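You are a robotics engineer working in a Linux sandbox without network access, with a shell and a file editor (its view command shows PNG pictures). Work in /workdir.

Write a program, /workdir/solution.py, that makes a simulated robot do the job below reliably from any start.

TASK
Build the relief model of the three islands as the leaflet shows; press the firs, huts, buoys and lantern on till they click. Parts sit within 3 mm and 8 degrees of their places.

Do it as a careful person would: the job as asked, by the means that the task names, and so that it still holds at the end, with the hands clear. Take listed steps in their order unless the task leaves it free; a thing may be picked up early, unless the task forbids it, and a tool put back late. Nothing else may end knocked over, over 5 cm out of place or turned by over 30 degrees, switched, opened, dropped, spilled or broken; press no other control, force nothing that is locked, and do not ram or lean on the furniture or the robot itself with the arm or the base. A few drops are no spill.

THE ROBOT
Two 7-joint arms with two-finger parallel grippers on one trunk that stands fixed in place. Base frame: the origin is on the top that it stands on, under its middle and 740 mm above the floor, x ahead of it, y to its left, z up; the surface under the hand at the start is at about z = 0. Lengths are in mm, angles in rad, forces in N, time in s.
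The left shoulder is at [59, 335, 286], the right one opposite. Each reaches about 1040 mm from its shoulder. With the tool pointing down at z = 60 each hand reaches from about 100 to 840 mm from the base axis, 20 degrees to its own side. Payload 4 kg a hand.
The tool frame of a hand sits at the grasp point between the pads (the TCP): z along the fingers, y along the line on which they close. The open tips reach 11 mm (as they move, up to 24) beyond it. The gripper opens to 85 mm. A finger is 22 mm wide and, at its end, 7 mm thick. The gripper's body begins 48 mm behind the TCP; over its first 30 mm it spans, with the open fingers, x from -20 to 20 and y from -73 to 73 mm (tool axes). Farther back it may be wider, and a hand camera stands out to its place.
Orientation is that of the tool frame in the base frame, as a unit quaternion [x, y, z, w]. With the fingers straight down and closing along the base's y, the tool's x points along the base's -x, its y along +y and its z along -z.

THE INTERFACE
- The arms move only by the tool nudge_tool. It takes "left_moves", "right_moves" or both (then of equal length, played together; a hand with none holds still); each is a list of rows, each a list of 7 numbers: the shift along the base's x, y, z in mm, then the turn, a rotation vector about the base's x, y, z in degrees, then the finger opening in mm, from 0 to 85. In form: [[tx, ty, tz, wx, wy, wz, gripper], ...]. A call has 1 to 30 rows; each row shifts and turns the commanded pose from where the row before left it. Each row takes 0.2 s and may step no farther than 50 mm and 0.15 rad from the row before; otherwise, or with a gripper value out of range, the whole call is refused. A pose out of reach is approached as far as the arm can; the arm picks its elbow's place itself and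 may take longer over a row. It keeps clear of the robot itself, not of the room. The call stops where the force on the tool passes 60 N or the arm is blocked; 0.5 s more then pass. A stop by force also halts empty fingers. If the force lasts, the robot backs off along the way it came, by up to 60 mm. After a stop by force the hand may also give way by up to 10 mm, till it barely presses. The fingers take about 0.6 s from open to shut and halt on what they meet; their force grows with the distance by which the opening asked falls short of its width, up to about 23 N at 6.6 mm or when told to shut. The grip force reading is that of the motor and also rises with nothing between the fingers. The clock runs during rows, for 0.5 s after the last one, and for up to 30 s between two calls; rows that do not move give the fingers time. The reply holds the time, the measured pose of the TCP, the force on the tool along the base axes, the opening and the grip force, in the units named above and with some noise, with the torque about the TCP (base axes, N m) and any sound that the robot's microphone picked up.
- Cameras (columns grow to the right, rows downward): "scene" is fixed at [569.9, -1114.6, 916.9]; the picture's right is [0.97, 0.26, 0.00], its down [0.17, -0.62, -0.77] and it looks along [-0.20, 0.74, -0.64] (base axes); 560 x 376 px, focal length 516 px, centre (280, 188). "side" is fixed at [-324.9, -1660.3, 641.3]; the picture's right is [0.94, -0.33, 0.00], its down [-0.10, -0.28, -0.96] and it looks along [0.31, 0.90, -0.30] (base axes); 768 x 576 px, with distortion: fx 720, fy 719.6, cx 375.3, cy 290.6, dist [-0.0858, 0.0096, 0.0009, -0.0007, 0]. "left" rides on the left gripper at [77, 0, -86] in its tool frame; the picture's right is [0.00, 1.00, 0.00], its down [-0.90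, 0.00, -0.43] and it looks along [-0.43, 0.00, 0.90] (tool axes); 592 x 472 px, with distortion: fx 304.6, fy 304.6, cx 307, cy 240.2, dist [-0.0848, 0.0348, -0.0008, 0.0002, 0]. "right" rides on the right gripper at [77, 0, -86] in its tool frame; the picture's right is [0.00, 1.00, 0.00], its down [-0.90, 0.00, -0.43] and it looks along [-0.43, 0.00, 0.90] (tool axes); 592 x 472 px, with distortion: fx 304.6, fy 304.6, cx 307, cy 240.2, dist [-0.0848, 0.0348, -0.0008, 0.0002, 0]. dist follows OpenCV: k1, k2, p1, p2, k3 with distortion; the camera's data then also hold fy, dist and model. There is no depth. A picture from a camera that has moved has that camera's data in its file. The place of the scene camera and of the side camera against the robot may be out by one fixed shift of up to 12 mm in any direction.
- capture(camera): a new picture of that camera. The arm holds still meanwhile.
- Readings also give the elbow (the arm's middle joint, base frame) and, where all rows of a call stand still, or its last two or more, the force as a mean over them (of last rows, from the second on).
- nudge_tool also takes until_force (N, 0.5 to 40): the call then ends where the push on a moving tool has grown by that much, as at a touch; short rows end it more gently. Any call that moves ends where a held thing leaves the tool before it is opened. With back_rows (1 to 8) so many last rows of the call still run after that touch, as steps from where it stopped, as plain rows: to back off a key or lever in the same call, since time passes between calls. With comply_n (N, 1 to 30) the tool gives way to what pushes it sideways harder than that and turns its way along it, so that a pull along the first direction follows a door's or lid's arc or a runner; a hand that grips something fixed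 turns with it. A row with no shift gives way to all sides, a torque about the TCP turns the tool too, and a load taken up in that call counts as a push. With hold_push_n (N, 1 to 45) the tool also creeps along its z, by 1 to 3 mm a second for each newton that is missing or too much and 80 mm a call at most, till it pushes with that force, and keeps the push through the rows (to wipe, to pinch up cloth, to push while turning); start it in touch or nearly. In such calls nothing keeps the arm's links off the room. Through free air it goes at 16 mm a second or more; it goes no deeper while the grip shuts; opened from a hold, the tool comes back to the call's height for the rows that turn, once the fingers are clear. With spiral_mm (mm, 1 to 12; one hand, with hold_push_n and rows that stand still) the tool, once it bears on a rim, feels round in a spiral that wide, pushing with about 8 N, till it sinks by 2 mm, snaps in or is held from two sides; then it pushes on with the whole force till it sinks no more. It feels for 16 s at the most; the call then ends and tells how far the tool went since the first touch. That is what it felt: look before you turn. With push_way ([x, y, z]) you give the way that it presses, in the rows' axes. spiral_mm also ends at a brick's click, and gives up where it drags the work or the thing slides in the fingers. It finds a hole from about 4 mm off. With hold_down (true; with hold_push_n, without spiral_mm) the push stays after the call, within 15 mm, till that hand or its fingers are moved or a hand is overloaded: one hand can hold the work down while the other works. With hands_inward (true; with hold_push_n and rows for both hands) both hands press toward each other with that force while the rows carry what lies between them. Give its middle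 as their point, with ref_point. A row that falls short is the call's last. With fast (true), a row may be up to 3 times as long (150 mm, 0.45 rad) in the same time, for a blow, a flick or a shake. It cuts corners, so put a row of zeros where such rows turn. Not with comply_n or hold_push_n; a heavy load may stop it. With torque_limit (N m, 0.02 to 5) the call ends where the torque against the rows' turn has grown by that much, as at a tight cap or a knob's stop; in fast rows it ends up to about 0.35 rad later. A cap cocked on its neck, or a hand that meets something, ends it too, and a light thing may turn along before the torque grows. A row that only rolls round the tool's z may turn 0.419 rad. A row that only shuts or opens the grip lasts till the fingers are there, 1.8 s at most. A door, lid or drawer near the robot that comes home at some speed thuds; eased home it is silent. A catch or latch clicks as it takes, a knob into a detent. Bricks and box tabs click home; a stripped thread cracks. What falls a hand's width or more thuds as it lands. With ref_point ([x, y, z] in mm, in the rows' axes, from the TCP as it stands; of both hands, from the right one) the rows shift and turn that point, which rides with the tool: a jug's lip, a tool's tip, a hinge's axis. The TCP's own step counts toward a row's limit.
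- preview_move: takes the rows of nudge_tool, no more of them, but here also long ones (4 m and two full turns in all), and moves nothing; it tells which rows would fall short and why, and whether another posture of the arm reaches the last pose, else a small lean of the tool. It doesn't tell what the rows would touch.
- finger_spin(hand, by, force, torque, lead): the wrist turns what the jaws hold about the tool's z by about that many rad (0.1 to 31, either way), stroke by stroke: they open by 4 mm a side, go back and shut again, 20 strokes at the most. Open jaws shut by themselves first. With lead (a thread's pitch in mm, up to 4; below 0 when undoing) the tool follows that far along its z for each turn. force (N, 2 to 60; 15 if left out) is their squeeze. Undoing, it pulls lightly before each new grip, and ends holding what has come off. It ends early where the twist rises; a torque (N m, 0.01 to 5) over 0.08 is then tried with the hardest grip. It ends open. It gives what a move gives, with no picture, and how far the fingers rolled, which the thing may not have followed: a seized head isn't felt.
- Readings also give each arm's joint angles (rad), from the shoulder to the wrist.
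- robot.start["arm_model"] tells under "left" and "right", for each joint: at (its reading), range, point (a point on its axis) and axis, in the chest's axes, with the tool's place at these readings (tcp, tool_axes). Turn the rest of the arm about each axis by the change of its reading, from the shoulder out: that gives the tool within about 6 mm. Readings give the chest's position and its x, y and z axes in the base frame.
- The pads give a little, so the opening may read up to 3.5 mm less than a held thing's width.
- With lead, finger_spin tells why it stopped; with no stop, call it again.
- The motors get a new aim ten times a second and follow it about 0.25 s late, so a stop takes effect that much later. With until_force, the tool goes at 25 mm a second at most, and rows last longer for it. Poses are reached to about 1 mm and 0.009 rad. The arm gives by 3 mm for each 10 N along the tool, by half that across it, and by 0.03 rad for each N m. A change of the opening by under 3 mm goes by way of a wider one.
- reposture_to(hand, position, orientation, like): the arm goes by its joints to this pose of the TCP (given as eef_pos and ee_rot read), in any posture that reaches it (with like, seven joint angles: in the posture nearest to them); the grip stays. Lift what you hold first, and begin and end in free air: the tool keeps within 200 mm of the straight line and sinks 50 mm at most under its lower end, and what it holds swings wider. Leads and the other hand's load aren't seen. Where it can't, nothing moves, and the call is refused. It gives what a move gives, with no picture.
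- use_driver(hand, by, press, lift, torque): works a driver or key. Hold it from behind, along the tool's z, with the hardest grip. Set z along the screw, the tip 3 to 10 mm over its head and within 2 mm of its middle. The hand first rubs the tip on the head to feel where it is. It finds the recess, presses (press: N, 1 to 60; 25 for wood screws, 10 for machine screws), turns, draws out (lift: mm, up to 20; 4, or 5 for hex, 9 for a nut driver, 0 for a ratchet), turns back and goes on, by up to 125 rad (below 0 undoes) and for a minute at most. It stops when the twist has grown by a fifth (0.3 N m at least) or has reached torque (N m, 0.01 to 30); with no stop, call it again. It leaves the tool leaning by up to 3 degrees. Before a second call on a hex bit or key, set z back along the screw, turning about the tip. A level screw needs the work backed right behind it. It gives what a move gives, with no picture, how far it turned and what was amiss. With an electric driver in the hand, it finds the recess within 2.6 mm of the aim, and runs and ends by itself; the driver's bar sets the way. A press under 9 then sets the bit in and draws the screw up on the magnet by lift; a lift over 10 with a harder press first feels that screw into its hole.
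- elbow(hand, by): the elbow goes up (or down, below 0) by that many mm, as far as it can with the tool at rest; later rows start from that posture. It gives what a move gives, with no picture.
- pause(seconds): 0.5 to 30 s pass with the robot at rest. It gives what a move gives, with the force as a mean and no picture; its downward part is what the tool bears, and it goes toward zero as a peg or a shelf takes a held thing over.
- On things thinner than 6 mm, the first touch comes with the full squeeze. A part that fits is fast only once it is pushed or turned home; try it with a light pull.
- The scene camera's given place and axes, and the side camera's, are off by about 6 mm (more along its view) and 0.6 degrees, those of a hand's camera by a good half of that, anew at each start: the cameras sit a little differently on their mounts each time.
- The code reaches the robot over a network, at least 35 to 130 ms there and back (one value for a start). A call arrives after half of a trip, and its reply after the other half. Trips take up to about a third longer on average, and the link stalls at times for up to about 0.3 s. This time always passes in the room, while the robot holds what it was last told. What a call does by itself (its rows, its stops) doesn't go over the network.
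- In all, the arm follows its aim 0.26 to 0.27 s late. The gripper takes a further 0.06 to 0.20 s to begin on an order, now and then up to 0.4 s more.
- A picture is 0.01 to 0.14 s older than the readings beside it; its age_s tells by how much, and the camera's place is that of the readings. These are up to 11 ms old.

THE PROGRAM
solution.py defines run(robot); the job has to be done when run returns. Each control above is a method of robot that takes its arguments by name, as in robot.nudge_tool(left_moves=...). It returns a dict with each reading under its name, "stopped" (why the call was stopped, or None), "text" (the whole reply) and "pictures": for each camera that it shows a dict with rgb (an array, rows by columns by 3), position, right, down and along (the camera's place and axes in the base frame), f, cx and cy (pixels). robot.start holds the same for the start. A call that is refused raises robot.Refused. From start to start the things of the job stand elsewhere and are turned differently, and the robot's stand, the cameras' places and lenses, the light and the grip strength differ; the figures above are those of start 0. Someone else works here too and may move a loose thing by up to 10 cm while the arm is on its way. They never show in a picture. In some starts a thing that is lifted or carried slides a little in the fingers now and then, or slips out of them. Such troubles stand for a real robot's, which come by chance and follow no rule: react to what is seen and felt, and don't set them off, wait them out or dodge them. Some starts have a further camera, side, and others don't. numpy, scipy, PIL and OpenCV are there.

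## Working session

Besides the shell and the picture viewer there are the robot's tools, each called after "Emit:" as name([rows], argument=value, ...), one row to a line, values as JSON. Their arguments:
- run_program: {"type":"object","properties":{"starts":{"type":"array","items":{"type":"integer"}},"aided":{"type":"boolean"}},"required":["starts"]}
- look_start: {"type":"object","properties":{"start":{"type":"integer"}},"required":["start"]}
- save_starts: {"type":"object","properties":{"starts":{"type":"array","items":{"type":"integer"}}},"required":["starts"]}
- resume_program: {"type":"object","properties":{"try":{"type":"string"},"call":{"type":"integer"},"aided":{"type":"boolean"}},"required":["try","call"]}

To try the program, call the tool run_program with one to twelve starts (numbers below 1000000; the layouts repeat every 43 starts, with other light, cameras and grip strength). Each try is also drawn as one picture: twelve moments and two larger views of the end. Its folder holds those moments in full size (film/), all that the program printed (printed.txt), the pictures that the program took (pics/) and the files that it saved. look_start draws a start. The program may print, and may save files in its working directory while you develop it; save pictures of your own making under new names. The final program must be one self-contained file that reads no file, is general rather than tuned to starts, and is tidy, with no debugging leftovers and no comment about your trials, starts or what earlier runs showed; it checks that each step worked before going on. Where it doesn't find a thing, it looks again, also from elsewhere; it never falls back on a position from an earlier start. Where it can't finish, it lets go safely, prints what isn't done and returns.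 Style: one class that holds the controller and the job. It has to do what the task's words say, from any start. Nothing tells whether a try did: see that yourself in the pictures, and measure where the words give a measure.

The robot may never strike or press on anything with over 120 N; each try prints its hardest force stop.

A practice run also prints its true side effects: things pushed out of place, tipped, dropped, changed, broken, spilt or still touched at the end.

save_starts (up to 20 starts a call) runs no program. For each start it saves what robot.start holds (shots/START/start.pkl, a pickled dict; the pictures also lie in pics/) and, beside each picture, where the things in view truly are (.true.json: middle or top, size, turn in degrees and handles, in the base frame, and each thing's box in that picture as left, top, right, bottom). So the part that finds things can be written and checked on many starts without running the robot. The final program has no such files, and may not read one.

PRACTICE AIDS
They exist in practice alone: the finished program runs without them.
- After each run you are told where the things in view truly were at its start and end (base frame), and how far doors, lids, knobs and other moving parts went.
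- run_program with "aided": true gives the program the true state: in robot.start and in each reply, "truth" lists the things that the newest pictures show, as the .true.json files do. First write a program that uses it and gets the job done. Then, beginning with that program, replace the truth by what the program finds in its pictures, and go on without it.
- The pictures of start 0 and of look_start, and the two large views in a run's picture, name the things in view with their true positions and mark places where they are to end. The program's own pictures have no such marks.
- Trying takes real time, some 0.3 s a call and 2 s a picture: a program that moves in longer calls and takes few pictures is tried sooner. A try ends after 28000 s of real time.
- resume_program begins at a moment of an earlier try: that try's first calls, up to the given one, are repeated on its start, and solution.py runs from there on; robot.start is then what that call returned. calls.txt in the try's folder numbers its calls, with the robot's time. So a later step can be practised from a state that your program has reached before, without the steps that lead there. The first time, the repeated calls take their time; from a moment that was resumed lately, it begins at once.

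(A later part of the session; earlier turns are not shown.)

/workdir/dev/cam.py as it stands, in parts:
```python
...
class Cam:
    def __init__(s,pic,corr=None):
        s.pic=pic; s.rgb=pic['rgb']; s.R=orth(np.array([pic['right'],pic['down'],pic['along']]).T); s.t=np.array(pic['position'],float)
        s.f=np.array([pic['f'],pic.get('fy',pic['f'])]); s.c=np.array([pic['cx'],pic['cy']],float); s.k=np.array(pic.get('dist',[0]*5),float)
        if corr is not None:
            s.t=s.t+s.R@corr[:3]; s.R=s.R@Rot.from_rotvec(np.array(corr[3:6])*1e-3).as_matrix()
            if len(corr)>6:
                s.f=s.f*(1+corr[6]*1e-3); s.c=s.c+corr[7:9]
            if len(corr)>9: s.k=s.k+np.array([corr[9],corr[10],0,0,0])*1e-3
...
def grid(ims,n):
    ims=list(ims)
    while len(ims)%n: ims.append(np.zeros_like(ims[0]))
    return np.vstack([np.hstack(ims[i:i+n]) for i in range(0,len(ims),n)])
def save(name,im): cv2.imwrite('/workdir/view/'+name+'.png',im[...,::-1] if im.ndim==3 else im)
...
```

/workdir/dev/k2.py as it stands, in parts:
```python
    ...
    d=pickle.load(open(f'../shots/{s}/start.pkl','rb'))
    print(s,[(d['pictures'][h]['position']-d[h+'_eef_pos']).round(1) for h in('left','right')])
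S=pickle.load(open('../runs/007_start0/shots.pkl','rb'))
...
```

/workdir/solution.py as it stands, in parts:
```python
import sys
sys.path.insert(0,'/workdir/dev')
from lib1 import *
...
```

```bash
mkdir -p /workdir/src; cd /workdir/src; cat > a_head.py <<'E'
"""Builds the relief model of the three islands, step by step as the leaflet shows.

Lengths are in mm and poses are 4 x 4 matrices. The functions at the top describe the kit, match
it to pictures and model the arms; the class ReliefBuilder controls the robot and does the job.
"""
from types import SimpleNamespace as Record

import cv2
import numpy as np
from scipy import ndimage
from scipy.spatial import ConvexHull, cKDTree
from scipy.spatial.transform import Rotation

UP = np.array([0.0, 0.0, 1.0])


# ---------------------------------------------------------------- poses

def frame(at=(0, 0, 0), yaw=0.0, turn=None):
    """The pose at a point, turned by yaw degrees about z or by the matrix turn."""
    pose = np.eye(4)
    pose[:3, :3] = spin((0, 0, np.radians(yaw))) if turn is None else turn
    pose[:3, 3] = at
    return pose


def spin(vector):
    return Rotation.from_rotvec(vector).as_matrix()


def spin_vector(turn):
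    return Rotation.from_matrix(turn).as_rotvec()


def apply(pose, points):
    return np.asarray(points, float) @ pose[:3, :3].T + pose[:3, 3]


def inverse(pose):
    return frame(-pose[:3, :3].T @ pose[:3, 3], turn=pose[:3, :3].T)


def twist(step):
    """The pose made of a shift (mm) and a rotation vector (degrees)."""
    return frame(step[:3], turn=spin(np.radians(step[3:])))


def shifted(pose, by):
    return frame(pose[:3, 3] + by, turn=pose[:3, :3])


def tilt_of(pose):
    """The angle in degrees between the pose's z and the vertical."""
    return np.degrees(np.arccos(np.clip(pose[2, 2], -1, 1)))


def heading_of(pose):
    return np.degrees(np.arctan2(pose[1, 0], pose[0, 0]))


def unit(vectors):
    return vectors / np.maximum(np.linalg.norm(vectors, axis=-1, keepdims=True), 1e-9)


def lattice(xs, ys, z):
    """Points at height z, in rows of equal y."""
    x, y = np.meshgrid(xs, ys)
    return np.stack([x, y, np.full(x.shape, float(z))], -1)

E
python3 - <<'E'
import pickle,numpy as np,textwrap
O=pickle.load(open('/workdir/dev/outl.pkl','rb'))
names={'lonsan':'long sand','lonmea':'long meadow','lonfor':'long forest','lonhil':'long hilltop','rousan':'round sand','roumea':'round meadow','rouroc':'round rock','ovasan':'oval sand','ovamea':'oval meadow'}
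out='OUTLINES = {\n'
for k,n in names.items():
    s=', '.join('(%.1f,~%.1f)'%(x+0,y+0) for x,y in np.round(O[k],1))
    out+="    '%s': [\n"%n+textwrap.fill(s,99,initial_indent=' '*8,subsequent_indent=' '*8).replace('~',' ').replace('-0.0','0.0')+'],\n'
out+='}\n'
open('/workdir/src/outlines.txt','w').write(out); print(out[:700])
E
cat > b_kit.py <<'E'

# ---------------------------------------------------------------- the kit

# Red, green and blue, in a picture that is balanced on the colour of the table.
COLOURS = {
    'any': (0, 0, 0), 'table': (200, 152, 95), 'sea': (100, 158, 168), 'shoal': (118, 168, 170),
    'surf': (152, 190, 182), 'beach': (228, 205, 160), 'rim': (25, 35, 38),
    'sand': (238, 215, 150), 'meadow': (150, 160, 55), 'forest': (65, 105, 50),
    'hilltop': (150, 98, 58), 'rock': (150, 132, 112), 'fir': (38, 62, 30), 'red': (165, 45, 32),
    'yellow': (205, 165, 40), 'white': (205, 185, 160), 'wood': (205, 160, 105),
    'thatch': (185, 132, 55), 'slate': (75, 68, 62), 'orange': (205, 105, 35),
    'purple': (105, 58, 112),
}
INK = {name: number for number, name in enumerate(COLOURS)}
PALETTE = np.array(list(COLOURS.values()), np.float32)

BOARD_SIZE = (280.0, 190.0)
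BOARD_TOP = 18.0
LAYER_HEIGHT = 11.0
# Islands, buoys and boats on the board: x, y and heading of each; then x and height of its pegs.
SITES = {
    'long': ((-54.76, 44.23, 9.95), ((-18, 53), (18, 53), (64, 31))),
    'round': ((87.25, -13.29, 62.0), ((-12.5, 31), (12.5, 86))),
    'oval': ((-67.15, -50.02, -8.05), ((-20, 31), (20, 31))),
    'yellow buoy': ((117.95, -74.0, 0.0), ((0, 9),)),
    'red buoy': ((36.0, -17.9, 0.0), ((0, 9),)),
    'purple boat': ((101.03, 69.84, 172.0), ((-13, 11), (13, 11))),
    'orange boat': ((25.9, -66.21, 12.0), ((-13, 11), (13, 11))),
}
# The leaflet's order: the part, its site, its x on the site and the number of layers under it.
STEPS = (
    ('long sand', 'long', 0, 0), ('oval sand', 'oval', 0, 0), ('round sand', 'round', 0, 0),
    ('long meadow', 'long', 0, 1), ('oval meadow', 'oval', 0, 1), ('round meadow', 'round', 0, 1),
    ('round rock', 'round', 0, 2), ('long forest', 'long', 0, 2), ('long hilltop', 'long', 0, 3),
    ('tower', 'round', 12.5, 3), ('lantern', 'round', 12.5, 7),
    ('fir', 'long', 64, 2), ('fir', 'long', 18, 4), ('fir', 'long', -18, 4),
    ('hut', 'oval', 20, 2), ('hut', 'oval', -20, 2),
    ('yellow buoy', 'yellow buoy', 0, 0), ('red buoy', 'red buoy', 0, 0),
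    ('purple boat', 'purple boat', 0, 0), ('orange boat', 'orange boat', 0, 0),
)
CLICKING = ('lantern', 'fir', 'hut', 'yellow buoy', 'red buoy')
#OUTLINES
HULL = [(26, 0), (19.7, 5), (9, 9), (-12, 9), (-20, 6.6), (-20, -6.6), (-12, -9), (9, -9),
        (19.7, -5)]
# Turned parts: radius and height of each ring from the foot up, with the colour above that ring.
PROFILES = {
    'tower': ((12.8, 0, 'white'), (12, 11, 'red'), (11.2, 22, 'white'), (10.3, 33, 'red'),
              (9.5, 44, 'wood')),
    'lantern': ((9.2, 0, 'slate'), (9.2, 2, 'yellow'), (8.9, 12, 'slate'), (10.1, 12, 'slate'),
                (10.1, 13, 'slate'), (0.4, 22, 'slate')),
    'fir': ((10.3, 0, 'fir'), (10.3, 11, 'fir'), (7.6, 18, 'fir'), (8.3, 18, 'fir'),
            (4.4, 27, 'fir'), (5.1, 27, 'fir'), (0.4, 38, 'fir')),
    'hut': ((11.4, 0, 'white'), (11.4, 12, 'thatch'), (13.1, 12, 'thatch'), (0.4, 28, 'thatch')),
    'yellow buoy': ((7.8, 0, 'yellow'), (7.8, 11, 'yellow'), (2.6, 20, 'yellow'),
                    (2.6, 24, 'yellow')),
    'red buoy': ((7.8, 0, 'red'), (7.8, 11, 'red'), (2.6, 20, 'red'), (2.6, 24, 'red')),
}


def circle(radius, x=0.0, corners=20):
    angles = np.arange(corners) * 2 * np.pi / corners
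    return np.c_[x + radius * np.cos(angles), radius * np.sin(angles)]


def rectangle(length, width, x=0.0):
    return np.array([(-1, -1), (1, -1), (1, 1), (-1, 1)]) * (length / 2, width / 2) + (x, 0)


def subdivided(outline, spacing):
    """The same closed outline with no side longer than spacing."""
    outline = np.asarray(outline, float)
    return np.vstack([np.linspace(a, b, int(np.linalg.norm(b - a) // spacing) + 1, endpoint=False)
                      for a, b in zip(outline, np.roll(outline, -1, 0))])


def widened(outline, by):
    outline = np.asarray(outline, float)
    sides = unit(np.roll(outline, -1, 0) - outline)
    along = unit(sides + np.roll(sides, 1, 0))
    return outline + by * np.c_[along[:, 1], -along[:, 0]] / (along * sides).sum(1)[:, None]


def ring(outline, z):
    return np.c_[outline, np.full(len(outline), float(z))]


def loft(rings, colours):
    """The faces, as (corners, colour, colour around), of a solid made of stacked rings."""
    faces = [(rings[0][::-1], colours[0], None), (rings[-1], colours[-1], None)]
    for low, high, colour in zip(rings, rings[1:], colours):
        faces += [(np.array([low[j - 1], low[j], high[j], high[j - 1]]), colour, None)
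                  for j in range(len(low))]
    return faces


def prism(outline, low, high, side, top):
    return loft([ring(outline, low), ring(outline, high)], [side, top])


def holes(xs, radius, z, around, downward=False):
    return [(ring(circle(radius, x, 12), z)[::-1 if downward else 1], 'any', around) for x in xs]


def make_shape(pieces, spacing=3.0):
    """Turns lists of faces, later lists drawn over earlier ones, into a shape that can be matched.

    Besides the faces it holds samples of their edges, each with the faces on its two sides.
    """
    faces = [face for piece in pieces for face in piece]
    corners = [face[0] for face in faces]
    normals = unit(np.array([np.cross(c, np.roll(c, -1, 0)).sum(0) for c in corners]))
    sides = {(tuple(a.round(2)), tuple(b.round(2))): number for number, c in enumerate(corners)
             for a, b in zip(c, np.roll(c, -1, 0))}
    samples = []
    for (a, b), face in sides.items():
        other = sides.get((b, a), face)
        inner, outer = faces[face][1], faces[face][2] or faces[other][1]
        sharp = inner != outer or normals[face] @ normals[other] < 0.3
        crease = sharp and (len(corners[face]), face) >= (len(corners[other]), other)
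        a, b = np.array(a), np.array(b)
        count = int(np.linalg.norm(b - a) // spacing) + 1
        samples += [(a + (b - a) * (k + 0.5) / count, unit(b - a), face, other, INK[inner],
                     INK[outer], crease) for k in range(count)]
    names = ('points', 'tangents', 'face', 'other', 'inner', 'outer', 'crease')
    vertices = np.vstack(corners)
    return Record(
        vertices=vertices, starts=np.cumsum([0] + [len(c) for c in corners]), normals=normals,
        centres=np.array([c.mean(0) for c in corners]), inks=[INK[face[1]] for face in faces],
        ranks=np.array([rank for rank, piece in enumerate(pieces) for _ in piece]),
        edges=Record(**dict(zip(names, map(np.array, zip(*samples))))),
        low=vertices.min(0), high=vertices.max(0), middle=(vertices.min(0) + vertices.max(0)) / 2)


def skin(outline, low, high, spacing=4.0):
    """Points on the walls and the top of a prism, as an obstacle."""
    outline = np.asarray(outline, np.float32)
    inside = lattice(*(np.arange(a, b, 2 * spacing) for a, b in
                       zip(outline.min(0), outline.max(0))), high).reshape(-1, 3)
    inside = inside[[cv2.pointPolygonTest(outline, (x, y), False) > 0 for x, y, _ in inside]]
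    heights = np.linspace(high, low, int((high - low) // (2 * spacing)) + 2)
    return np.vstack([ring(subdivided(outline, spacing), z) for z in heights] + [inside])


def site_pose(site, x=0.0, z=0.0):
    """The pose on the board of a point of a site, z above the board's top."""
    across, along, heading = SITES[site][0]
    return frame((across, along, BOARD_TOP + z), heading) @ frame((x, 0, 0))


def make_part(kind):
    """The shape of a part, with its key colour, its outline and its skin."""
    if kind in PROFILES:
        profile = PROFILES[kind]
        rings = [ring(circle(radius), z) for radius, z, _ in profile]
        pieces = [loft(rings, [colour for _, _, colour in profile]),
                  holes([0], 3.5, 0, profile[0][2], downward=True)]
        if kind == 'tower':
            pieces.append(holes([0], 3.7, profile[-1][1], 'wood'))
        key = {'tower': 'red', 'lantern': 'slate'}.get(kind, profile[-1][2])
        outline, points = circle(max(row[0] for row in profile)), np.vstack(rings)
    elif kind in OUTLINES:
        site, key = kind.split()
        outline = np.array(OUTLINES[kind])
        xs = [x for x, _ in SITES[site][1] if x < outline[:, 0].max()]
        pieces = [prism(outline, 0, LAYER_HEIGHT, key, key),
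                  holes(xs, 3.6, LAYER_HEIGHT, key) + holes(xs, 3.6, 0, key, downward=True)]
        points = skin(outline, 0, LAYER_HEIGHT)
    else:
        key, outline, cabin = kind.split()[0], np.array(HULL, float), rectangle(13, 10)
        pieces = [prism(outline, 0, 12, key, key),
                  holes([-13, 13], 2.5, 12, key) + holes([-13, 13], 2.5, 0, key, downward=True),
                  prism(cabin, 12, 20, 'white', 'white')]
        points = np.vstack([skin(outline, 0, 12), skin(cabin, 12, 20)])
    shape = make_shape(pieces)
    shape.key, shape.outline, shape.skin, shape.turned = key, outline, points, kind in PROFILES
    return shape


def make_board():
    """The shapes of the printed board and of its pegs."""
    outline = subdivided(rectangle(*BOARD_SIZE), 30)
    pieces = [prism(outline, 0, BOARD_TOP, 'rim', 'sea'), [], []]
    pegs, points = [], []
    for site, (_, site_pegs) in SITES.items():
        place = site_pose(site)
        if site + ' sand' in OUTLINES:
            coast = OUTLINES[site + ' sand']
            pieces[1].append((apply(place, ring(widened(coast, 5.3), 0)), 'surf', 'shoal'))
            pieces[2].append((apply(place, ring(coast, 0)), 'beach', 'surf'))
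        elif site in PROFILES:
            pieces[2].append((apply(place, ring(circle(8.8), 0)), site.split()[0], 'sea'))
        for x, height in site_pegs:
            around = apply(place, ring(circle(3.2, x, 6), 0))[:, :2]
            pegs.append(prism(around, BOARD_TOP, BOARD_TOP + height, 'wood', 'wood'))
            points.append(skin(around, BOARD_TOP, BOARD_TOP + height))
    board, pegs = make_shape(pieces, 5.0), make_shape(pegs, 100.0)
    board.skin, pegs.skin = skin(outline, 0, BOARD_TOP, 6.0), np.vstack(points)
    return board, pegs

E
cat > c_vision.py <<'E'

# ---------------------------------------------------------------- pictures

def make_view(picture, pose=None):
    """A picture with its colours balanced on the table, and its camera."""
    rgb = np.asarray(picture['rgb'], np.float32)
    logs = np.log(rgb[::4, ::4].reshape(-1, 3) + 1)
    hues = logs[:, [0, 2]] - logs[:, [1]]
    table = PALETTE[INK['table']]
    centre, gain = np.log(table[[0, 2]] / table[1]), np.ones(3, np.float32)
    for width in (2.0, 1.4, 1.0, 1.0):
        near = (np.abs(hues - centre) < np.array([0.05, 0.09]) * width).all(1) & (logs[:, 0] > 4.5)
        if near.mean() > 0.03:
            centre = np.median(hues[near], 0)
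            gain = table[1] / np.exp(np.percentile(logs[near, 1], 70) + np.insert(centre, 1, 0))
            gain *= table / table[1]
    if pose is None:
        axes = np.array([picture['right'], picture['down'], picture['along']]).T
        pose = frame(picture['position'], turn=Rotation.from_matrix(axes).as_matrix())
    return Record(image=(rgb * gain).astype(np.float32), pose=pose,
                  focal=np.array([picture['f'], picture.get('fy', picture['f'])]),
                  centre=np.array([picture['cx'], picture['cy']]),
                  lens=np.array(picture.get('dist', np.zeros(5)), float),
                  hidden=np.zeros(rgb.shape[:2], np.uint8), matches={})


def distort(view, x, y):
    k1, k2, p1, p2, k3 = view.lens
    r = x * x + y * y
    gain = 1 + r * (k1 + r * (k2 + r * k3))
    return (x * gain + 2 * p1 * x * y + p2 * (r + 2 * x * x),
            y * gain + p1 * (r + 2 * y * y) + 2 * p2 * x * y)


def project(view, points, camera=None):
    """The pixels of points of the base frame."""
    camera = view.pose if camera is None else camera
    local = (points - camera[:3, 3]) @ camera[:3, :3]
    flat = local[..., :2] / np.maximum(local[..., 2:], 1e-3)
    flat = flat / np.maximum(np.linalg.norm(flat, axis=-1, keepdims=True) / 2, 1)
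    return np.stack(distort(view, flat[..., 0], flat[..., 1]), -1) * view.focal + view.centre


def cast(view, pixels, z):
    """The points at height z that are seen at the pixels; NaN where there is none."""
    seen = (np.asarray(pixels, float) - view.centre) / view.focal
    flat = seen.copy()
    for _ in range(8):
        flat += seen - np.stack(distort(view, flat[..., 0], flat[..., 1]), -1)
    rays = np.insert(flat, 2, 1, axis=-1) @ view.pose[:3, :3].T
    drop = np.where(rays[..., 2:] < -0.05, rays[..., 2:], np.nan)
    return view.pose[:3, 3] + rays * (z - view.pose[2, 3]) / drop


def sample(image, pixels, how=cv2.INTER_LINEAR, beyond=0):
    """The image's values at an array of pixels with rows and columns."""
    return cv2.remap(image, np.asarray(pixels, np.float32), None, how, borderValue=(beyond,) * 4)


def is_hidden(mask, pixels):
    return sample(mask, pixels[None], cv2.INTER_NEAREST, 1)[0] > 0


def mismatch(rgb, colour, darkest=0.3):
    """How far colours are from a colour in any shade, in units of their usual scatter."""
    shade = np.clip((rgb * colour).sum(-1) / np.maximum((colour * colour).sum(-1), 1), darkest, 1.3)
    expected = colour * shade[..., None]
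    length = np.linalg.norm(expected, axis=-1)
    purity = 1 - colour.min(-1) / np.maximum(colour.max(-1), 1)
    scatter = 4 + length * (0.025 + 0.05 * purity ** 2)
    return np.linalg.norm(rgb - expected, axis=-1) / scatter


def likeness(rgb, inks):
    return np.where(inks == INK['any'], 1, 1 / (1 + (mismatch(rgb, PALETTE[inks]) / 2) ** 4))


def facing(view, shape, pose):
    eye = apply(inverse(pose), view.pose[:3, 3])
    return ((eye - shape.centres) * shape.normals).sum(1) > 0, eye


def paint(view, shape, pose, canvas):
    """Draws the shape with the numbers of its colours, plus one."""
    front, eye = facing(view, shape, pose)
    pixels = np.round(project(view, apply(pose, shape.vertices)) * 8).astype(np.int32)
    is_cap = np.diff(shape.starts) > 4
    order = np.lexsort((-np.linalg.norm(shape.centres - eye, axis=1), is_cap, shape.ranks))
    for face in order[front[order]]:
        cv2.fillPoly(canvas, [pixels[shape.starts[face]:shape.starts[face + 1]]],
                     shape.inks[face] + 1, shift=3)
    return canvas


def masked(view, things):
    """The view's mask of hidden pixels, with the given (shape, pose) pairs added."""
    canvas = np.zeros_like(view.hidden)
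    for shape, pose in things:
        paint(view, shape, pose, canvas)
    return view.hidden | cv2.dilate(canvas, np.ones((7, 7), np.uint8))


def visible_edges(view, shape, pose, hidden, creases):
    """The edge samples that the camera should see, with their pixels and outward normals."""
    edges = shape.edges
    front, _ = facing(view, shape, pose)
    rim = front[edges.face] & ~front[edges.other]
    inner = front[edges.face] & front[edges.other] & edges.crease
    chosen = np.flatnonzero(rim | (inner & (creases | (edges.inner != edges.outer))))
    points = edges.points[chosen]
    pixels = project(view, apply(pose, points))
    along = unit(project(view, apply(pose, points + 0.1 * edges.tangents[chosen])) - pixels)
    normals = np.c_[-along[:, 1], along[:, 0]]
    drawn = paint(view, shape, pose, np.zeros_like(hidden))
    within, without = (sample(drawn, (pixels + side * normals)[None], cv2.INTER_NEAREST)[0]
                       for side in (-1.3, 1.8))
    outer = np.where(rim[chosen], INK['any'], edges.outer[chosen])
    keep = (within == edges.inner[chosen] + 1) & (without == np.where(rim[chosen], 0, outer + 1))
    keep |= (edges.face == edges.other)[chosen] & (within == edges.inner[chosen] + 1)
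    count = keep.sum()
    keep &= ~is_hidden(hidden, pixels - 2 * normals) & ~is_hidden(hidden, pixels + 2 * normals)
    return Record(points=points[keep], pixels=pixels[keep], normals=normals[keep],
                  inner=edges.inner[chosen][keep], outer=outer[keep], drawn=drawn,
                  share=keep.sum() / max(count, 1))


def trace_edges(view, edges, reach):
    """Looks along each edge's normal for the step in colour; adds where it is and how clear."""
    steps = np.arange(-reach - 2.5, reach + 2.6, 0.5)
    rgb = sample(view.image, edges.pixels[:, None] + edges.normals[:, None] * steps[:, None],
                 cv2.INTER_CUBIC)
    change = np.linalg.norm(rgb[:, 4:] - rgb[:, :-4], axis=2)[:, 2:-2]
    light = np.linalg.norm(rgb, axis=2)
    contrast = change / (np.maximum(light[:, 6:-2], light[:, 2:-6]) + 40)
    inner, outer = edges.inner[:, None], edges.outer[:, None]
    own = likeness(rgb, inner)
    beyond = np.where(outer == INK['any'], 1 - 0.5 * own[:, 8:], likeness(rgb[:, 8:], outer))
    clear = contrast ** 2 / (contrast ** 2 + 0.01) * (0.15 + 0.85 * own[:, :-8] * beyond)
    peak = (change[:, 1:-1] >= change[:, :-2]) & (change[:, 1:-1] >= change[:, 2:])
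    clear = clear[:, 1:-1] * peak
    best = np.argmax(clear * np.exp(-0.5 * (steps[5:-5] / reach) ** 2), axis=1)
    rows = np.arange(len(best))
    before, at, after = (change[rows, best + k] for k in range(3))
    fine = 0.25 * (after - before) / np.maximum(2 * at - before - after, 1e-3)
    edges.offsets = steps[5:-5][best] + np.clip(fine, -0.25, 0.25)
    edges.found = edges.pixels + edges.normals * edges.offsets[:, None]
    edges.weights = np.minimum(clear[rows, best] / 0.25, 1)
    return edges


def edge_errors(view, edges, pose, camera=None):
    seen = project(view, apply(pose, edges.points), camera)
    return ((seen - edges.found) * edges.normals).sum(1)


def settle(errors, weights, start, spread, scale):
    """One robust Gauss-Newton step on errors(x) in pixels, with x expected within spread of 0."""
    base = errors(start)
    slope = np.array([(errors(start + 0.01 * axis) - base) / 0.01 for axis in np.eye(len(start))]).T
    step = np.zeros(len(start))
    for width in (3 * scale, 2 * scale, scale, scale):
        trust = weights / (1 + ((base + slope @ step) / width) ** 2) ** 2 / max(scale, 0.7) ** 2
        step = -np.linalg.solve(slope.T * trust @ slope + np.diag(1 / spread ** 2),
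                                slope.T * trust @ base + start / spread ** 2)
    return start + step


def fit(view, shape, pose, spread, reaches=(6, 4, 2.5, 2), hidden=None, axes=np.eye(3)):
    """Moves the shape from the pose onto its edges in the picture and rates the match.

    spread gives the expected errors of the pose along and about the axes, in mm and degrees.
    """
    hidden = view.hidden if hidden is None else hidden
    pivot = frame(apply(pose, shape.middle), turn=axes)
    rest = inverse(pivot) @ pose
    step, spread = np.zeros(6), np.array(spread, float)
    failed = Record(pose=pose, score=0.0, share=0.0)
    for reach in reaches:
        edges = visible_edges(view, shape, pivot @ twist(step) @ rest, hidden, reach < 3)
        if len(edges.points) < 8:
            return failed
        trace_edges(view, edges, reach)
        step = settle(lambda x: edge_errors(view, edges, pivot @ twist(x) @ rest), edges.weights,
                      step, spread, reach / 3)
    pose = pivot @ twist(step) @ rest
    close = edges.weights / (1 + (edge_errors(view, edges, pose) / 0.9) ** 4)
    core = (cv2.erode(edges.drawn, None) == cv2.dilate(edges.drawn, None)) & (hidden == 0)
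    core &= edges.drawn > 1
    if not core.any():
        return failed
    every = 1 + core.sum() // 3000
    fill = likeness(view.image[core][::every], edges.drawn[core][::every] - 1).mean()
    return Record(pose=pose, score=close.mean() * fill, share=edges.share, edges=edges,
                  close=close.mean(), fill=fill)

E
cat > /workdir/build.sh <<'E'
#!/bin/bash
cd /workdir/src
python3 - <<'P'
import glob
s=''.join(open(f).read() for f in sorted(glob.glob('?_*.py')))
s=s.replace('#OUTLINES\n',open('outlines.txt').read())
open('/workdir/dev/sol.py','w').write(s)
P
E
chmod +x /workdir/build.sh; /workdir/build.sh
cat > /workdir/dev/vt.py <<'E'
import sys,time; sys.path.insert(0,'/workdir/dev')
from cam import grid,save,pickle
from sol import *
np.set_printoptions(precision=2,suppress=True,linewidth=170)
NOM=frame((76.64,0,-86.2),turn=Rotation.from_matrix(np.array([[0,1,0],[-.9032,0,-.4293],[-.4293,0,.9032]]).T).as_matrix())
MOUNT=NOM@frame((2.568,-.6,-2.387),turn=spin(np.array([.677,6.02,.333])*1e-3))
def shot(s):
    v=make_view(s['pic']); h=s['hand']
    v.tool=frame(s['read'][h+'_eef_pos'],turn=(v.pose@inverse(NOM))[:3,:3]); v.pose=v.tool@MOUNT; v.width=s['read'][h+'_width']; return v
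def overlay(v,shape,pose,size=None,zoom=4,hidden=None,text='',out=None):
    c=project(v,apply(pose,shape.middle)); uv=project(v,apply(pose,shape.vertices))
    size=size or int(np.abs(uv-c).max()+8); zoom=(out or 300)/(2*size)
    A=np.array([[zoom,0,-(c[0]-size)*zoom],[0,zoom,-(c[1]-size)*zoom]])
    im=cv2.warpAffine(np.clip(v.image,0,255).astype(np.uint8),A,(out or 300,)*2,flags=cv2.INTER_CUBIC)
    e=visible_edges(v,shape,pose,v.hidden if hidden is None else hidden,True)
    if len(e.points)>0:
        trace_edges(v,e,2)
        for p,f,w in zip(e.pixels,e.found,e.weights):
            cv2.circle(im,tuple(((A@np.r_[p,1])*16).astype(int)),14,(0,255,255) if w>.5 and np.linalg.norm(p-f)<.9 else (255,0,255),-1,cv2.LINE_AA,4)
    cv2.putText(im,text,(3,14),0,.45,(255,255,255),1); return im
E
cat > /tmp/a.py <<'E'
import sys; sys.path.insert(0,'/workdir/dev')
from vt import *
t=time.time(); SH={k:make_part(k) for k in dict.fromkeys(s[0] for s in STEPS)}; B,P=make_board(); print(time.time()-t)
S=pickle.load(open('/workdir/runs/007_start0/shots.pkl','rb'))
T={'ovasan':('oval sand',456,53,-84),'lonhil':('long hilltop',412,180,-4),'rousan':('round sand',286,107,-150),'lonfor':('long forest',133,38,-138),'lonmea':('long meadow',457,-125,-87),'rouroc':('round rock',451,-293,-77),'ovamea':('oval meadow',446,-487,-140),'lonsan':('long sand',247,-394,-85),'roumea':('round meadow',88,-206,-112),
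'fir':('fir',332,-450,0),'rbuoy':('red buoy',200.6,-554,0),'tower':('tower',138,-370,0),'hut':('hut',520,-374,0),'lantern':('lantern',161,194,0),'pboat':('purple boat',86,160,-105)}
ims=[]
for i,s in enumerate(S):
    if s['tag'] not in T or i==30: continue
    k,x,y,a=T[s['tag']]; sh=SH[k]; v=shot(s); p0=frame((x,y,0),a)@frame(-sh.middle*[1,1,0])
    t=time.time(); r=fit(v,sh,p0,(5,5,.01,.01,.01,.01 if sh.turned else 5))
    print(i,k,apply(r.pose,sh.middle),'%.1f'%heading_of(r.pose),'%.2f %.2f %.2f'%(r.score,r.close,r.fill),'%.3f'%(time.time()-t),len(r.edges.points),{list(COLOURS)[j-1]:np.median(v.image[cv2.erode((r.edges.drawn==j).astype(np.uint8),None)>0],0).round() for j in np.unique(r.edges.drawn) if j>1 and cv2.erode((r.edges.drawn==j).astype(np.uint8),None).any()})
    ims.append(overlay(v,sh,r.pose,text=k))
save('a',grid(ims,6))
E
python3 /tmp/a.py
```

```text
OUTLINES = {
    'long sand': [
        (-68.6, -7.6), (-67.6, -11.7), (-64.0, -15.5), (-49.3, -23.0), (-40.5, -25.5),
        (-25.6, -26.9), (8.4, -23.9), (48.2, -27.7), (58.3, -27.3), (64.0, -26.2), (95.1, -14.2),
        (100.1, -11.4), (102.2, -8.5), (102.5, -5.4), (100.3, -0.1), (96.4, 4.6), (87.7, 11.3),
        (79.3, 15.3), (54.9, 20.2), (37.8, 26.0), (26.8, 27.7), (9.9, 27.7), (-1.7, 26.2),
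        (-22.5, 21.4), (-47.1, 19.3), (-55.2, 16.8), (-58.2, 15.0), (-60.2, 12.7), (-67.9, -4.1)],
    'long meadow': [
        (-54.3, -7.1), (-53.4, -9.7), (-51.5, -11.9), (-35.7, -20.1), (-30.6, -19.8),
        (-26.0, -21.6), (-15.5, -22.1), (2.5, -20.7), (5.4, -19.7), (17.2, -19.6), (24.2, 
0.6174840927124023
0 oval sand [455.56  52.72   5.5 ] -84.1 0.89 0.99 0.90 0.023 131 {'sand': array([191., 161., 104.], dtype=float32)}
1 oval sand [455.74  52.52   5.5 ] -84.1 0.71 0.79 0.90 0.019 178 {'sand': array([229., 204., 141.], dtype=float32)}
2 long hilltop [411.52 180.52   5.5 ] -4.2 0.82 0.82 1.00 0.017 96 {'hilltop': array([129.,  85.,  51.], dtype=float32)}
3 long hilltop [411.95 180.02   5.5 ] -4.2 0.92 0.94 0.98 0.016 126 {'hilltop': array([152., 104.,  65.], dtype=float32)}
4 round sand [285.89 106.87   5.5 ] -150.3 0.92 0.99 0.93 0.017 123 {'sand': array([203., 171., 113.], dtype=float32)}
5 round sand [285.92 106.6    5.5 ] -150.2 0.80 0.86 0.93 0.019 169 {'sand': array([225., 199., 137.], dtype=float32)}
6 long forest [132.75  37.89   5.5 ] -137.7 0.77 0.88 0.87 0.018 116 {'forest': array([69., 93., 48.], dtype=float32)}
7 long forest [132.55  37.94   5.5 ] -137.8 0.83 0.93 0.89 0.018 155 {'forest': array([69., 95., 48.], dtype=float32)}
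8 long meadow [ 456.36 -125.4     5.5 ] -87.4 0.96 0.97 0.99 0.019 157 {'meadow': array([131., 138.,  54.], dtype=float32)}
9 long meadow [ 456.38 -125.13    5.5 ] -87.4 0.84 0.89 0.94 0.027 218 {'meadow': array([170., 177.,  77.], dtype=float32)}
10 round rock [ 450.54 -292.74    5.5 ] -76.9 0.94 0.94 1.00 0.022 97 {'rock': array([130., 114.,  96.], dtype=float32)}
11 round rock [ 450.84 -292.72    5.5 ] -77.6 0.86 0.93 0.92 0.019 130 {'rock': array([167., 149., 125.], dtype=float32)}
12 oval meadow [ 445.   -487.42    5.5 ] -139.6 0.94 0.96 0.98 0.021 109 {'meadow': array([150., 156.,  64.], dtype=float32)}
13 oval meadow [ 445.65 -487.18    5.5 ] -139.4 0.90 0.94 0.96 0.023 156 {'meadow': array([168., 176.,  74.], dtype=float32)}
14 long sand [ 246.98 -393.61    5.5 ] -84.5 0.79 0.87 0.91 0.031 249 {'sand': array([253., 225., 156.], dtype=float32)}
15 round meadow [  88.12 -206.15    5.5 ] -111.9 0.90 0.92 0.97 0.027 142 {'meadow': array([158., 165.,  67.], dtype=float32)}
16 fir [ 331.65 -450.15   19.  ] 0.0 0.70 0.92 0.76 0.016 56 {'fir': array([43., 56., 27.], dtype=float32)}
17 fir [ 331.86 -450.17   19.  ] -0.0 0.68 0.84 0.80 0.023 68 {'fir': array([34., 44., 18.], dtype=float32)}
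18 fir [ 331.8  -450.17   19.  ] 0.0 0.67 0.83 0.81 0.023 67 {'fir': array([34., 44., 19.], dtype=float32)}
19 red buoy [ 198.6 -553.4   12. ] 0.0 0.87 0.90 0.97 0.022 49 {'red': array([112.,  31.,  15.], dtype=float32)}
20 red buoy [ 198.74 -553.85   12.  ] -0.0 0.90 0.93 0.97 0.021 48 {'red': array([109.,  30.,  14.], dtype=float32)}
21 tower [ 137.65 -369.77   22.  ] -0.0 0.56 0.91 0.62 0.028 122 {'red': array([114.,  32.,  15.], dtype=float32), 'white': array([138., 106.,  72.], dtype=float32), 'wood': array([220., 168., 109.], dtype=float32)}
22 tower [ 137.86 -370.14   22.  ] -0.0 0.60 0.93 0.65 0.029 124 {'red': array([116.,  34.,  17.], dtype=float32), 'white': array([142., 112.,  75.], dtype=float32), 'wood': array([210., 159., 103.], dtype=float32)}
23 hut [ 519.84 -373.01   14.  ] -0.0 0.94 0.95 0.99 0.014 40 {'thatch': array([150., 104.,  40.], dtype=float32)}
24 hut [ 519.78 -373.42   14.  ] -0.0 0.36 0.53 0.68 0.015 59 {'white': array([82., 63., 39.], dtype=float32), 'thatch': array([157., 112.,  51.], dtype=float32)}
25 hut [ 518.15 -372.31   14.  ] 0.0 0.31 0.46 0.66 0.016 58 {'white': array([86., 65., 39.], dtype=float32), 'thatch': array([159., 113.,  50.], dtype=float32)}
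31 lantern [158.78 193.87  11.  ] 0.0 0.54 0.65 0.83 0.016 55 {'yellow': array([103.,  71.,  14.], dtype=float32), 'slate': array([75., 65., 54.], dtype=float32)}
32 lantern [158.25 193.53  11.  ] -0.0 0.51 0.63 0.81 0.016 57 {'yellow': array([93., 62., 10.], dtype=float32), 'slate': array([80., 71., 61.], dtype=float32)}
33 purple boat [ 85.82 159.72  10.  ] -104.8 0.59 0.81 0.72 0.015 88 {'white': array([207., 184., 154.], dtype=float32), 'purple': array([105.,  73., 102.], dtype=float32)}
34 purple boat [ 86.   159.27  10.  ] -105.0 0.41 0.72 0.57 0.016 105 {'white': array([123.,  99.,  77.], dtype=float32), 'purple': array([60., 35., 46.], dtype=float32)}
```

View /workdir/view/a.png

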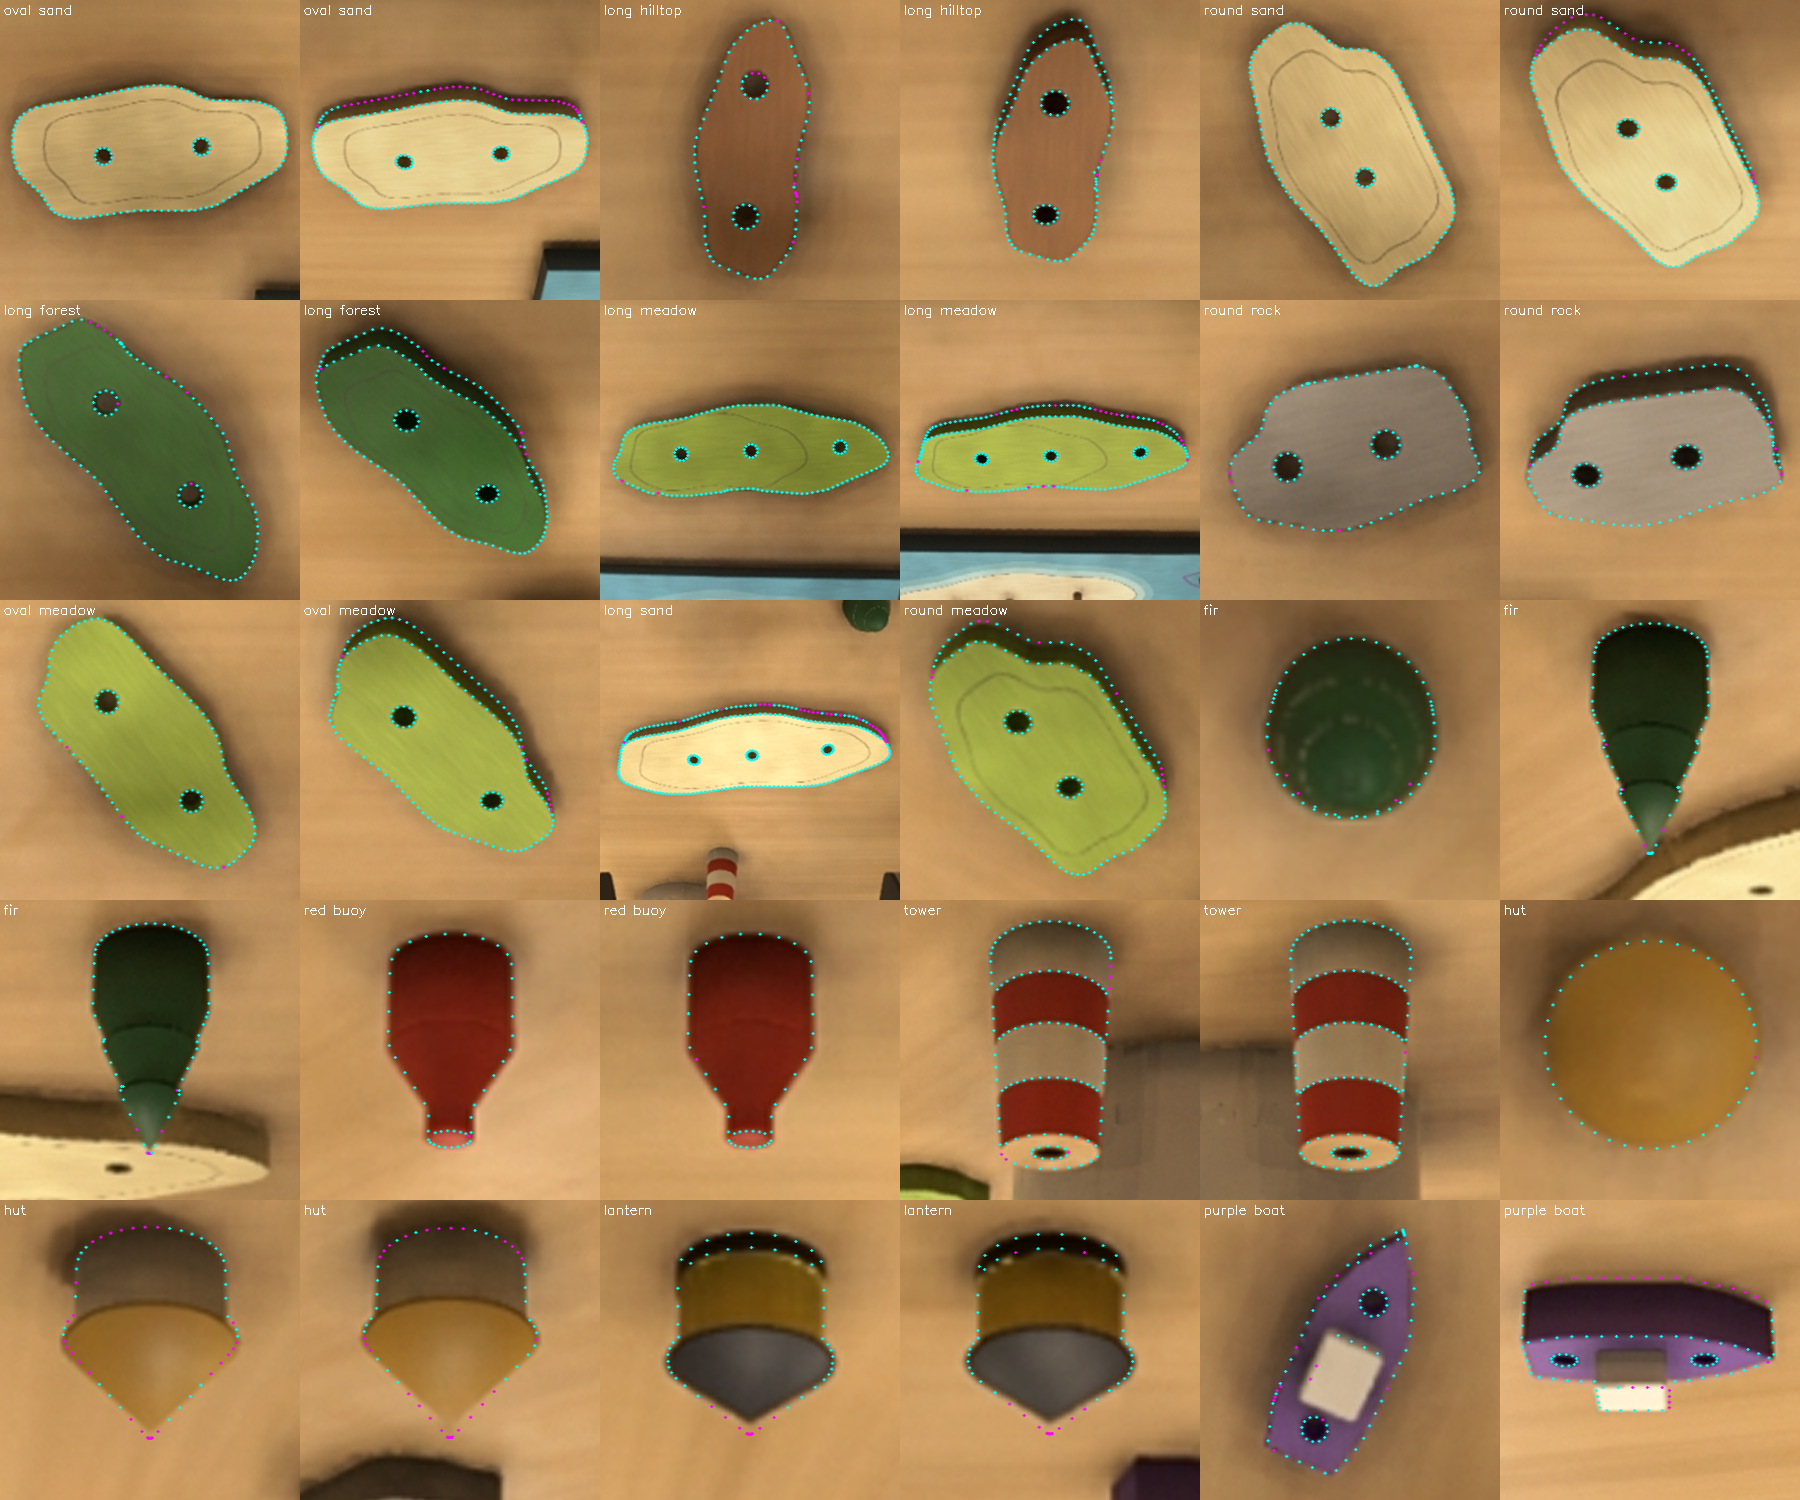

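```bash
cd /workdir/src; python3 - <<'E'
s=open('c_vision.py').read()
old=s[s.index("def mismatch("):s.index("def likeness(")]
new='''def mismatch(rgb, colour, darkest=0.15):
    """How far colours are from a colour in any shade, in units of their usual scatter.

    Shade may be neutral, or warm where the light comes off the table.
    """
    shade = (rgb * colour).sum(-1) / np.maximum((colour * colour).sum(-1), 1)
    expected = colour * np.clip(shade, darkest, 1.3)[..., None]
    warmer = expected * WARM_SHADE * np.clip(2.2 * (1 - shade), 0, 1)[..., None]
    along = ((rgb - expected) * warmer).sum(-1) / np.maximum((warmer * warmer).sum(-1), 1e-3)
    expected = expected + warmer * np.clip(along, 0, 1)[..., None]
    purity = 1 - colour.min(-1) / np.maximum(colour.max(-1), 1)
    scatter = 4 + np.linalg.norm(expected, axis=-1) * (0.02 + 0.05 * purity ** 2)
    return np.linalg.norm(rgb - expected, axis=-1) / scatter


'''
s=s.replace(old,new)
old=s[s.index("    outer = np.where(rim[chosen], INK"):s.index("    count = keep.sum()")]
new='''    inner = edges.inner[chosen]
    outer = np.where(rim[chosen], np.maximum(without.astype(int) - 1, 0), edges.outer[chosen])
    printed = (edges.face == edges.other)[chosen]
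    keep = (within == inner + 1) & np.where(rim[chosen], outer != inner,
                                            printed | (without == outer + 1))
'''
s=s.replace(old,new).replace("inner=edges.inner[chosen][keep]","inner=inner[keep]")
s=s.replace("""    inner = front[edges.face] & front[edges.other] & edges.crease
    chosen = np.flatnonzero(rim | (inner & (creases""","""    crease = front[edges.face] & front[edges.other] & edges.crease
    chosen = np.flatnonzero(rim | (crease & (creases""")
open('c_vision.py','w').write(s)
s=open('b_kit.py').read()
s=s.replace("PALETTE = np.array(list(COLOURS.values()), np.float32)\n","PALETTE = np.array(list(COLOURS.values()), np.float32)\nWARM_SHADE = np.array([0.13, -0.03, -0.2], np.float32)\n")
s=s.replace("'sand': (238, 215, 150), 'meadow': (150, 160, 55), 'forest': (65, 105, 50),","'sand': (238, 213, 148), 'meadow': (165, 173, 71), 'forest': (72, 100, 51),")
s=s.replace("'hilltop': (150, 98, 58), 'rock': (150, 132, 112), 'fir': (38, 62, 30), 'red': (165, 45, 32),","'hilltop': (152, 103, 64), 'rock': (162, 144, 121), 'fir': (46, 66, 33), 'red': (160, 48, 28),")
s=s.replace("'white': (205, 185, 160), 'wood': (205, 160, 105),","'white': (225, 203, 170), 'wood': (215, 165, 108),")
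s=s.replace("'thatch': (185, 132, 55), 'slate': (75, 68, 62)","'thatch': (180, 128, 53), 'slate': (80, 71, 61)").replace("(105, 58, 112)","(112, 76, 112)")
open('b_kit.py','w').write(s)
E
../build.sh; cat > /tmp/b.py <<'E'
import sys; sys.path.insert(0,'/workdir/dev')
from vt import *
import sol
from scipy.optimize import minimize
S=pickle.load(open('/workdir/runs/007_start0/shots.pkl','rb'))
from cam import Cam,vert
ims=[]
for i,xy in ((24,(519.8,-373.1)),(31,(158.6,193.7)),(32,(158.6,193.7)),(21,(137.75,-369.95)),(17,(331.8,-450.15))):
    v=shot(S[i]); d=unit(np.array(xy)-v.pose[:2,3]); r=np.array([d[1],-d[0]])
    U,Z=np.meshgrid(np.arange(-16,16,1/12),np.arange(46,-8,-1/12))
    im=np.clip(sample(v.image,project(v,np.stack([xy[0]+U*r[0],xy[1]+U*r[1],Z],-1)),cv2.INTER_CUBIC)*1.2,0,255).astype(np.uint8)
    for z in range(0,46,2): cv2.line(im,(0,(46-z)*12),(400 if z%10==0 else 40,(46-z)*12),(0,255,255),1)
    for x in (-10,0,10): cv2.line(im,((16+x)*12,0),((16+x)*12,700),(0,255,255),1)
    ims.append(im)
g=np.hstack(ims)
SH=make_part('purple boat'); ims=[]
for i,z in ((33,12),(33,20),(34,20)):
    v=shot(S[i]); p=frame((85.85,159.65,0),-104.8)@frame((-3,0,0))
    im=np.clip(sample(v.image,project(v,apply(p,lattice(np.arange(-24,29.333,1/12),np.arange(15,-15,-1/12),z))),cv2.INTER_CUBIC),0,255).astype(np.uint8)
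    cv2.polylines(im,[((np.array(HULL)*[1,-1]+[24,15])*12).astype(np.int32),((rectangle(13,10)+[24,15])*12).astype(np.int32)],True,(0,255,255)); ims.append(im)
save('a',np.vstack([g,np.hstack(ims)[:,:1920]]))
E
python3 /tmp/b.py
```

```text
(no output)
```

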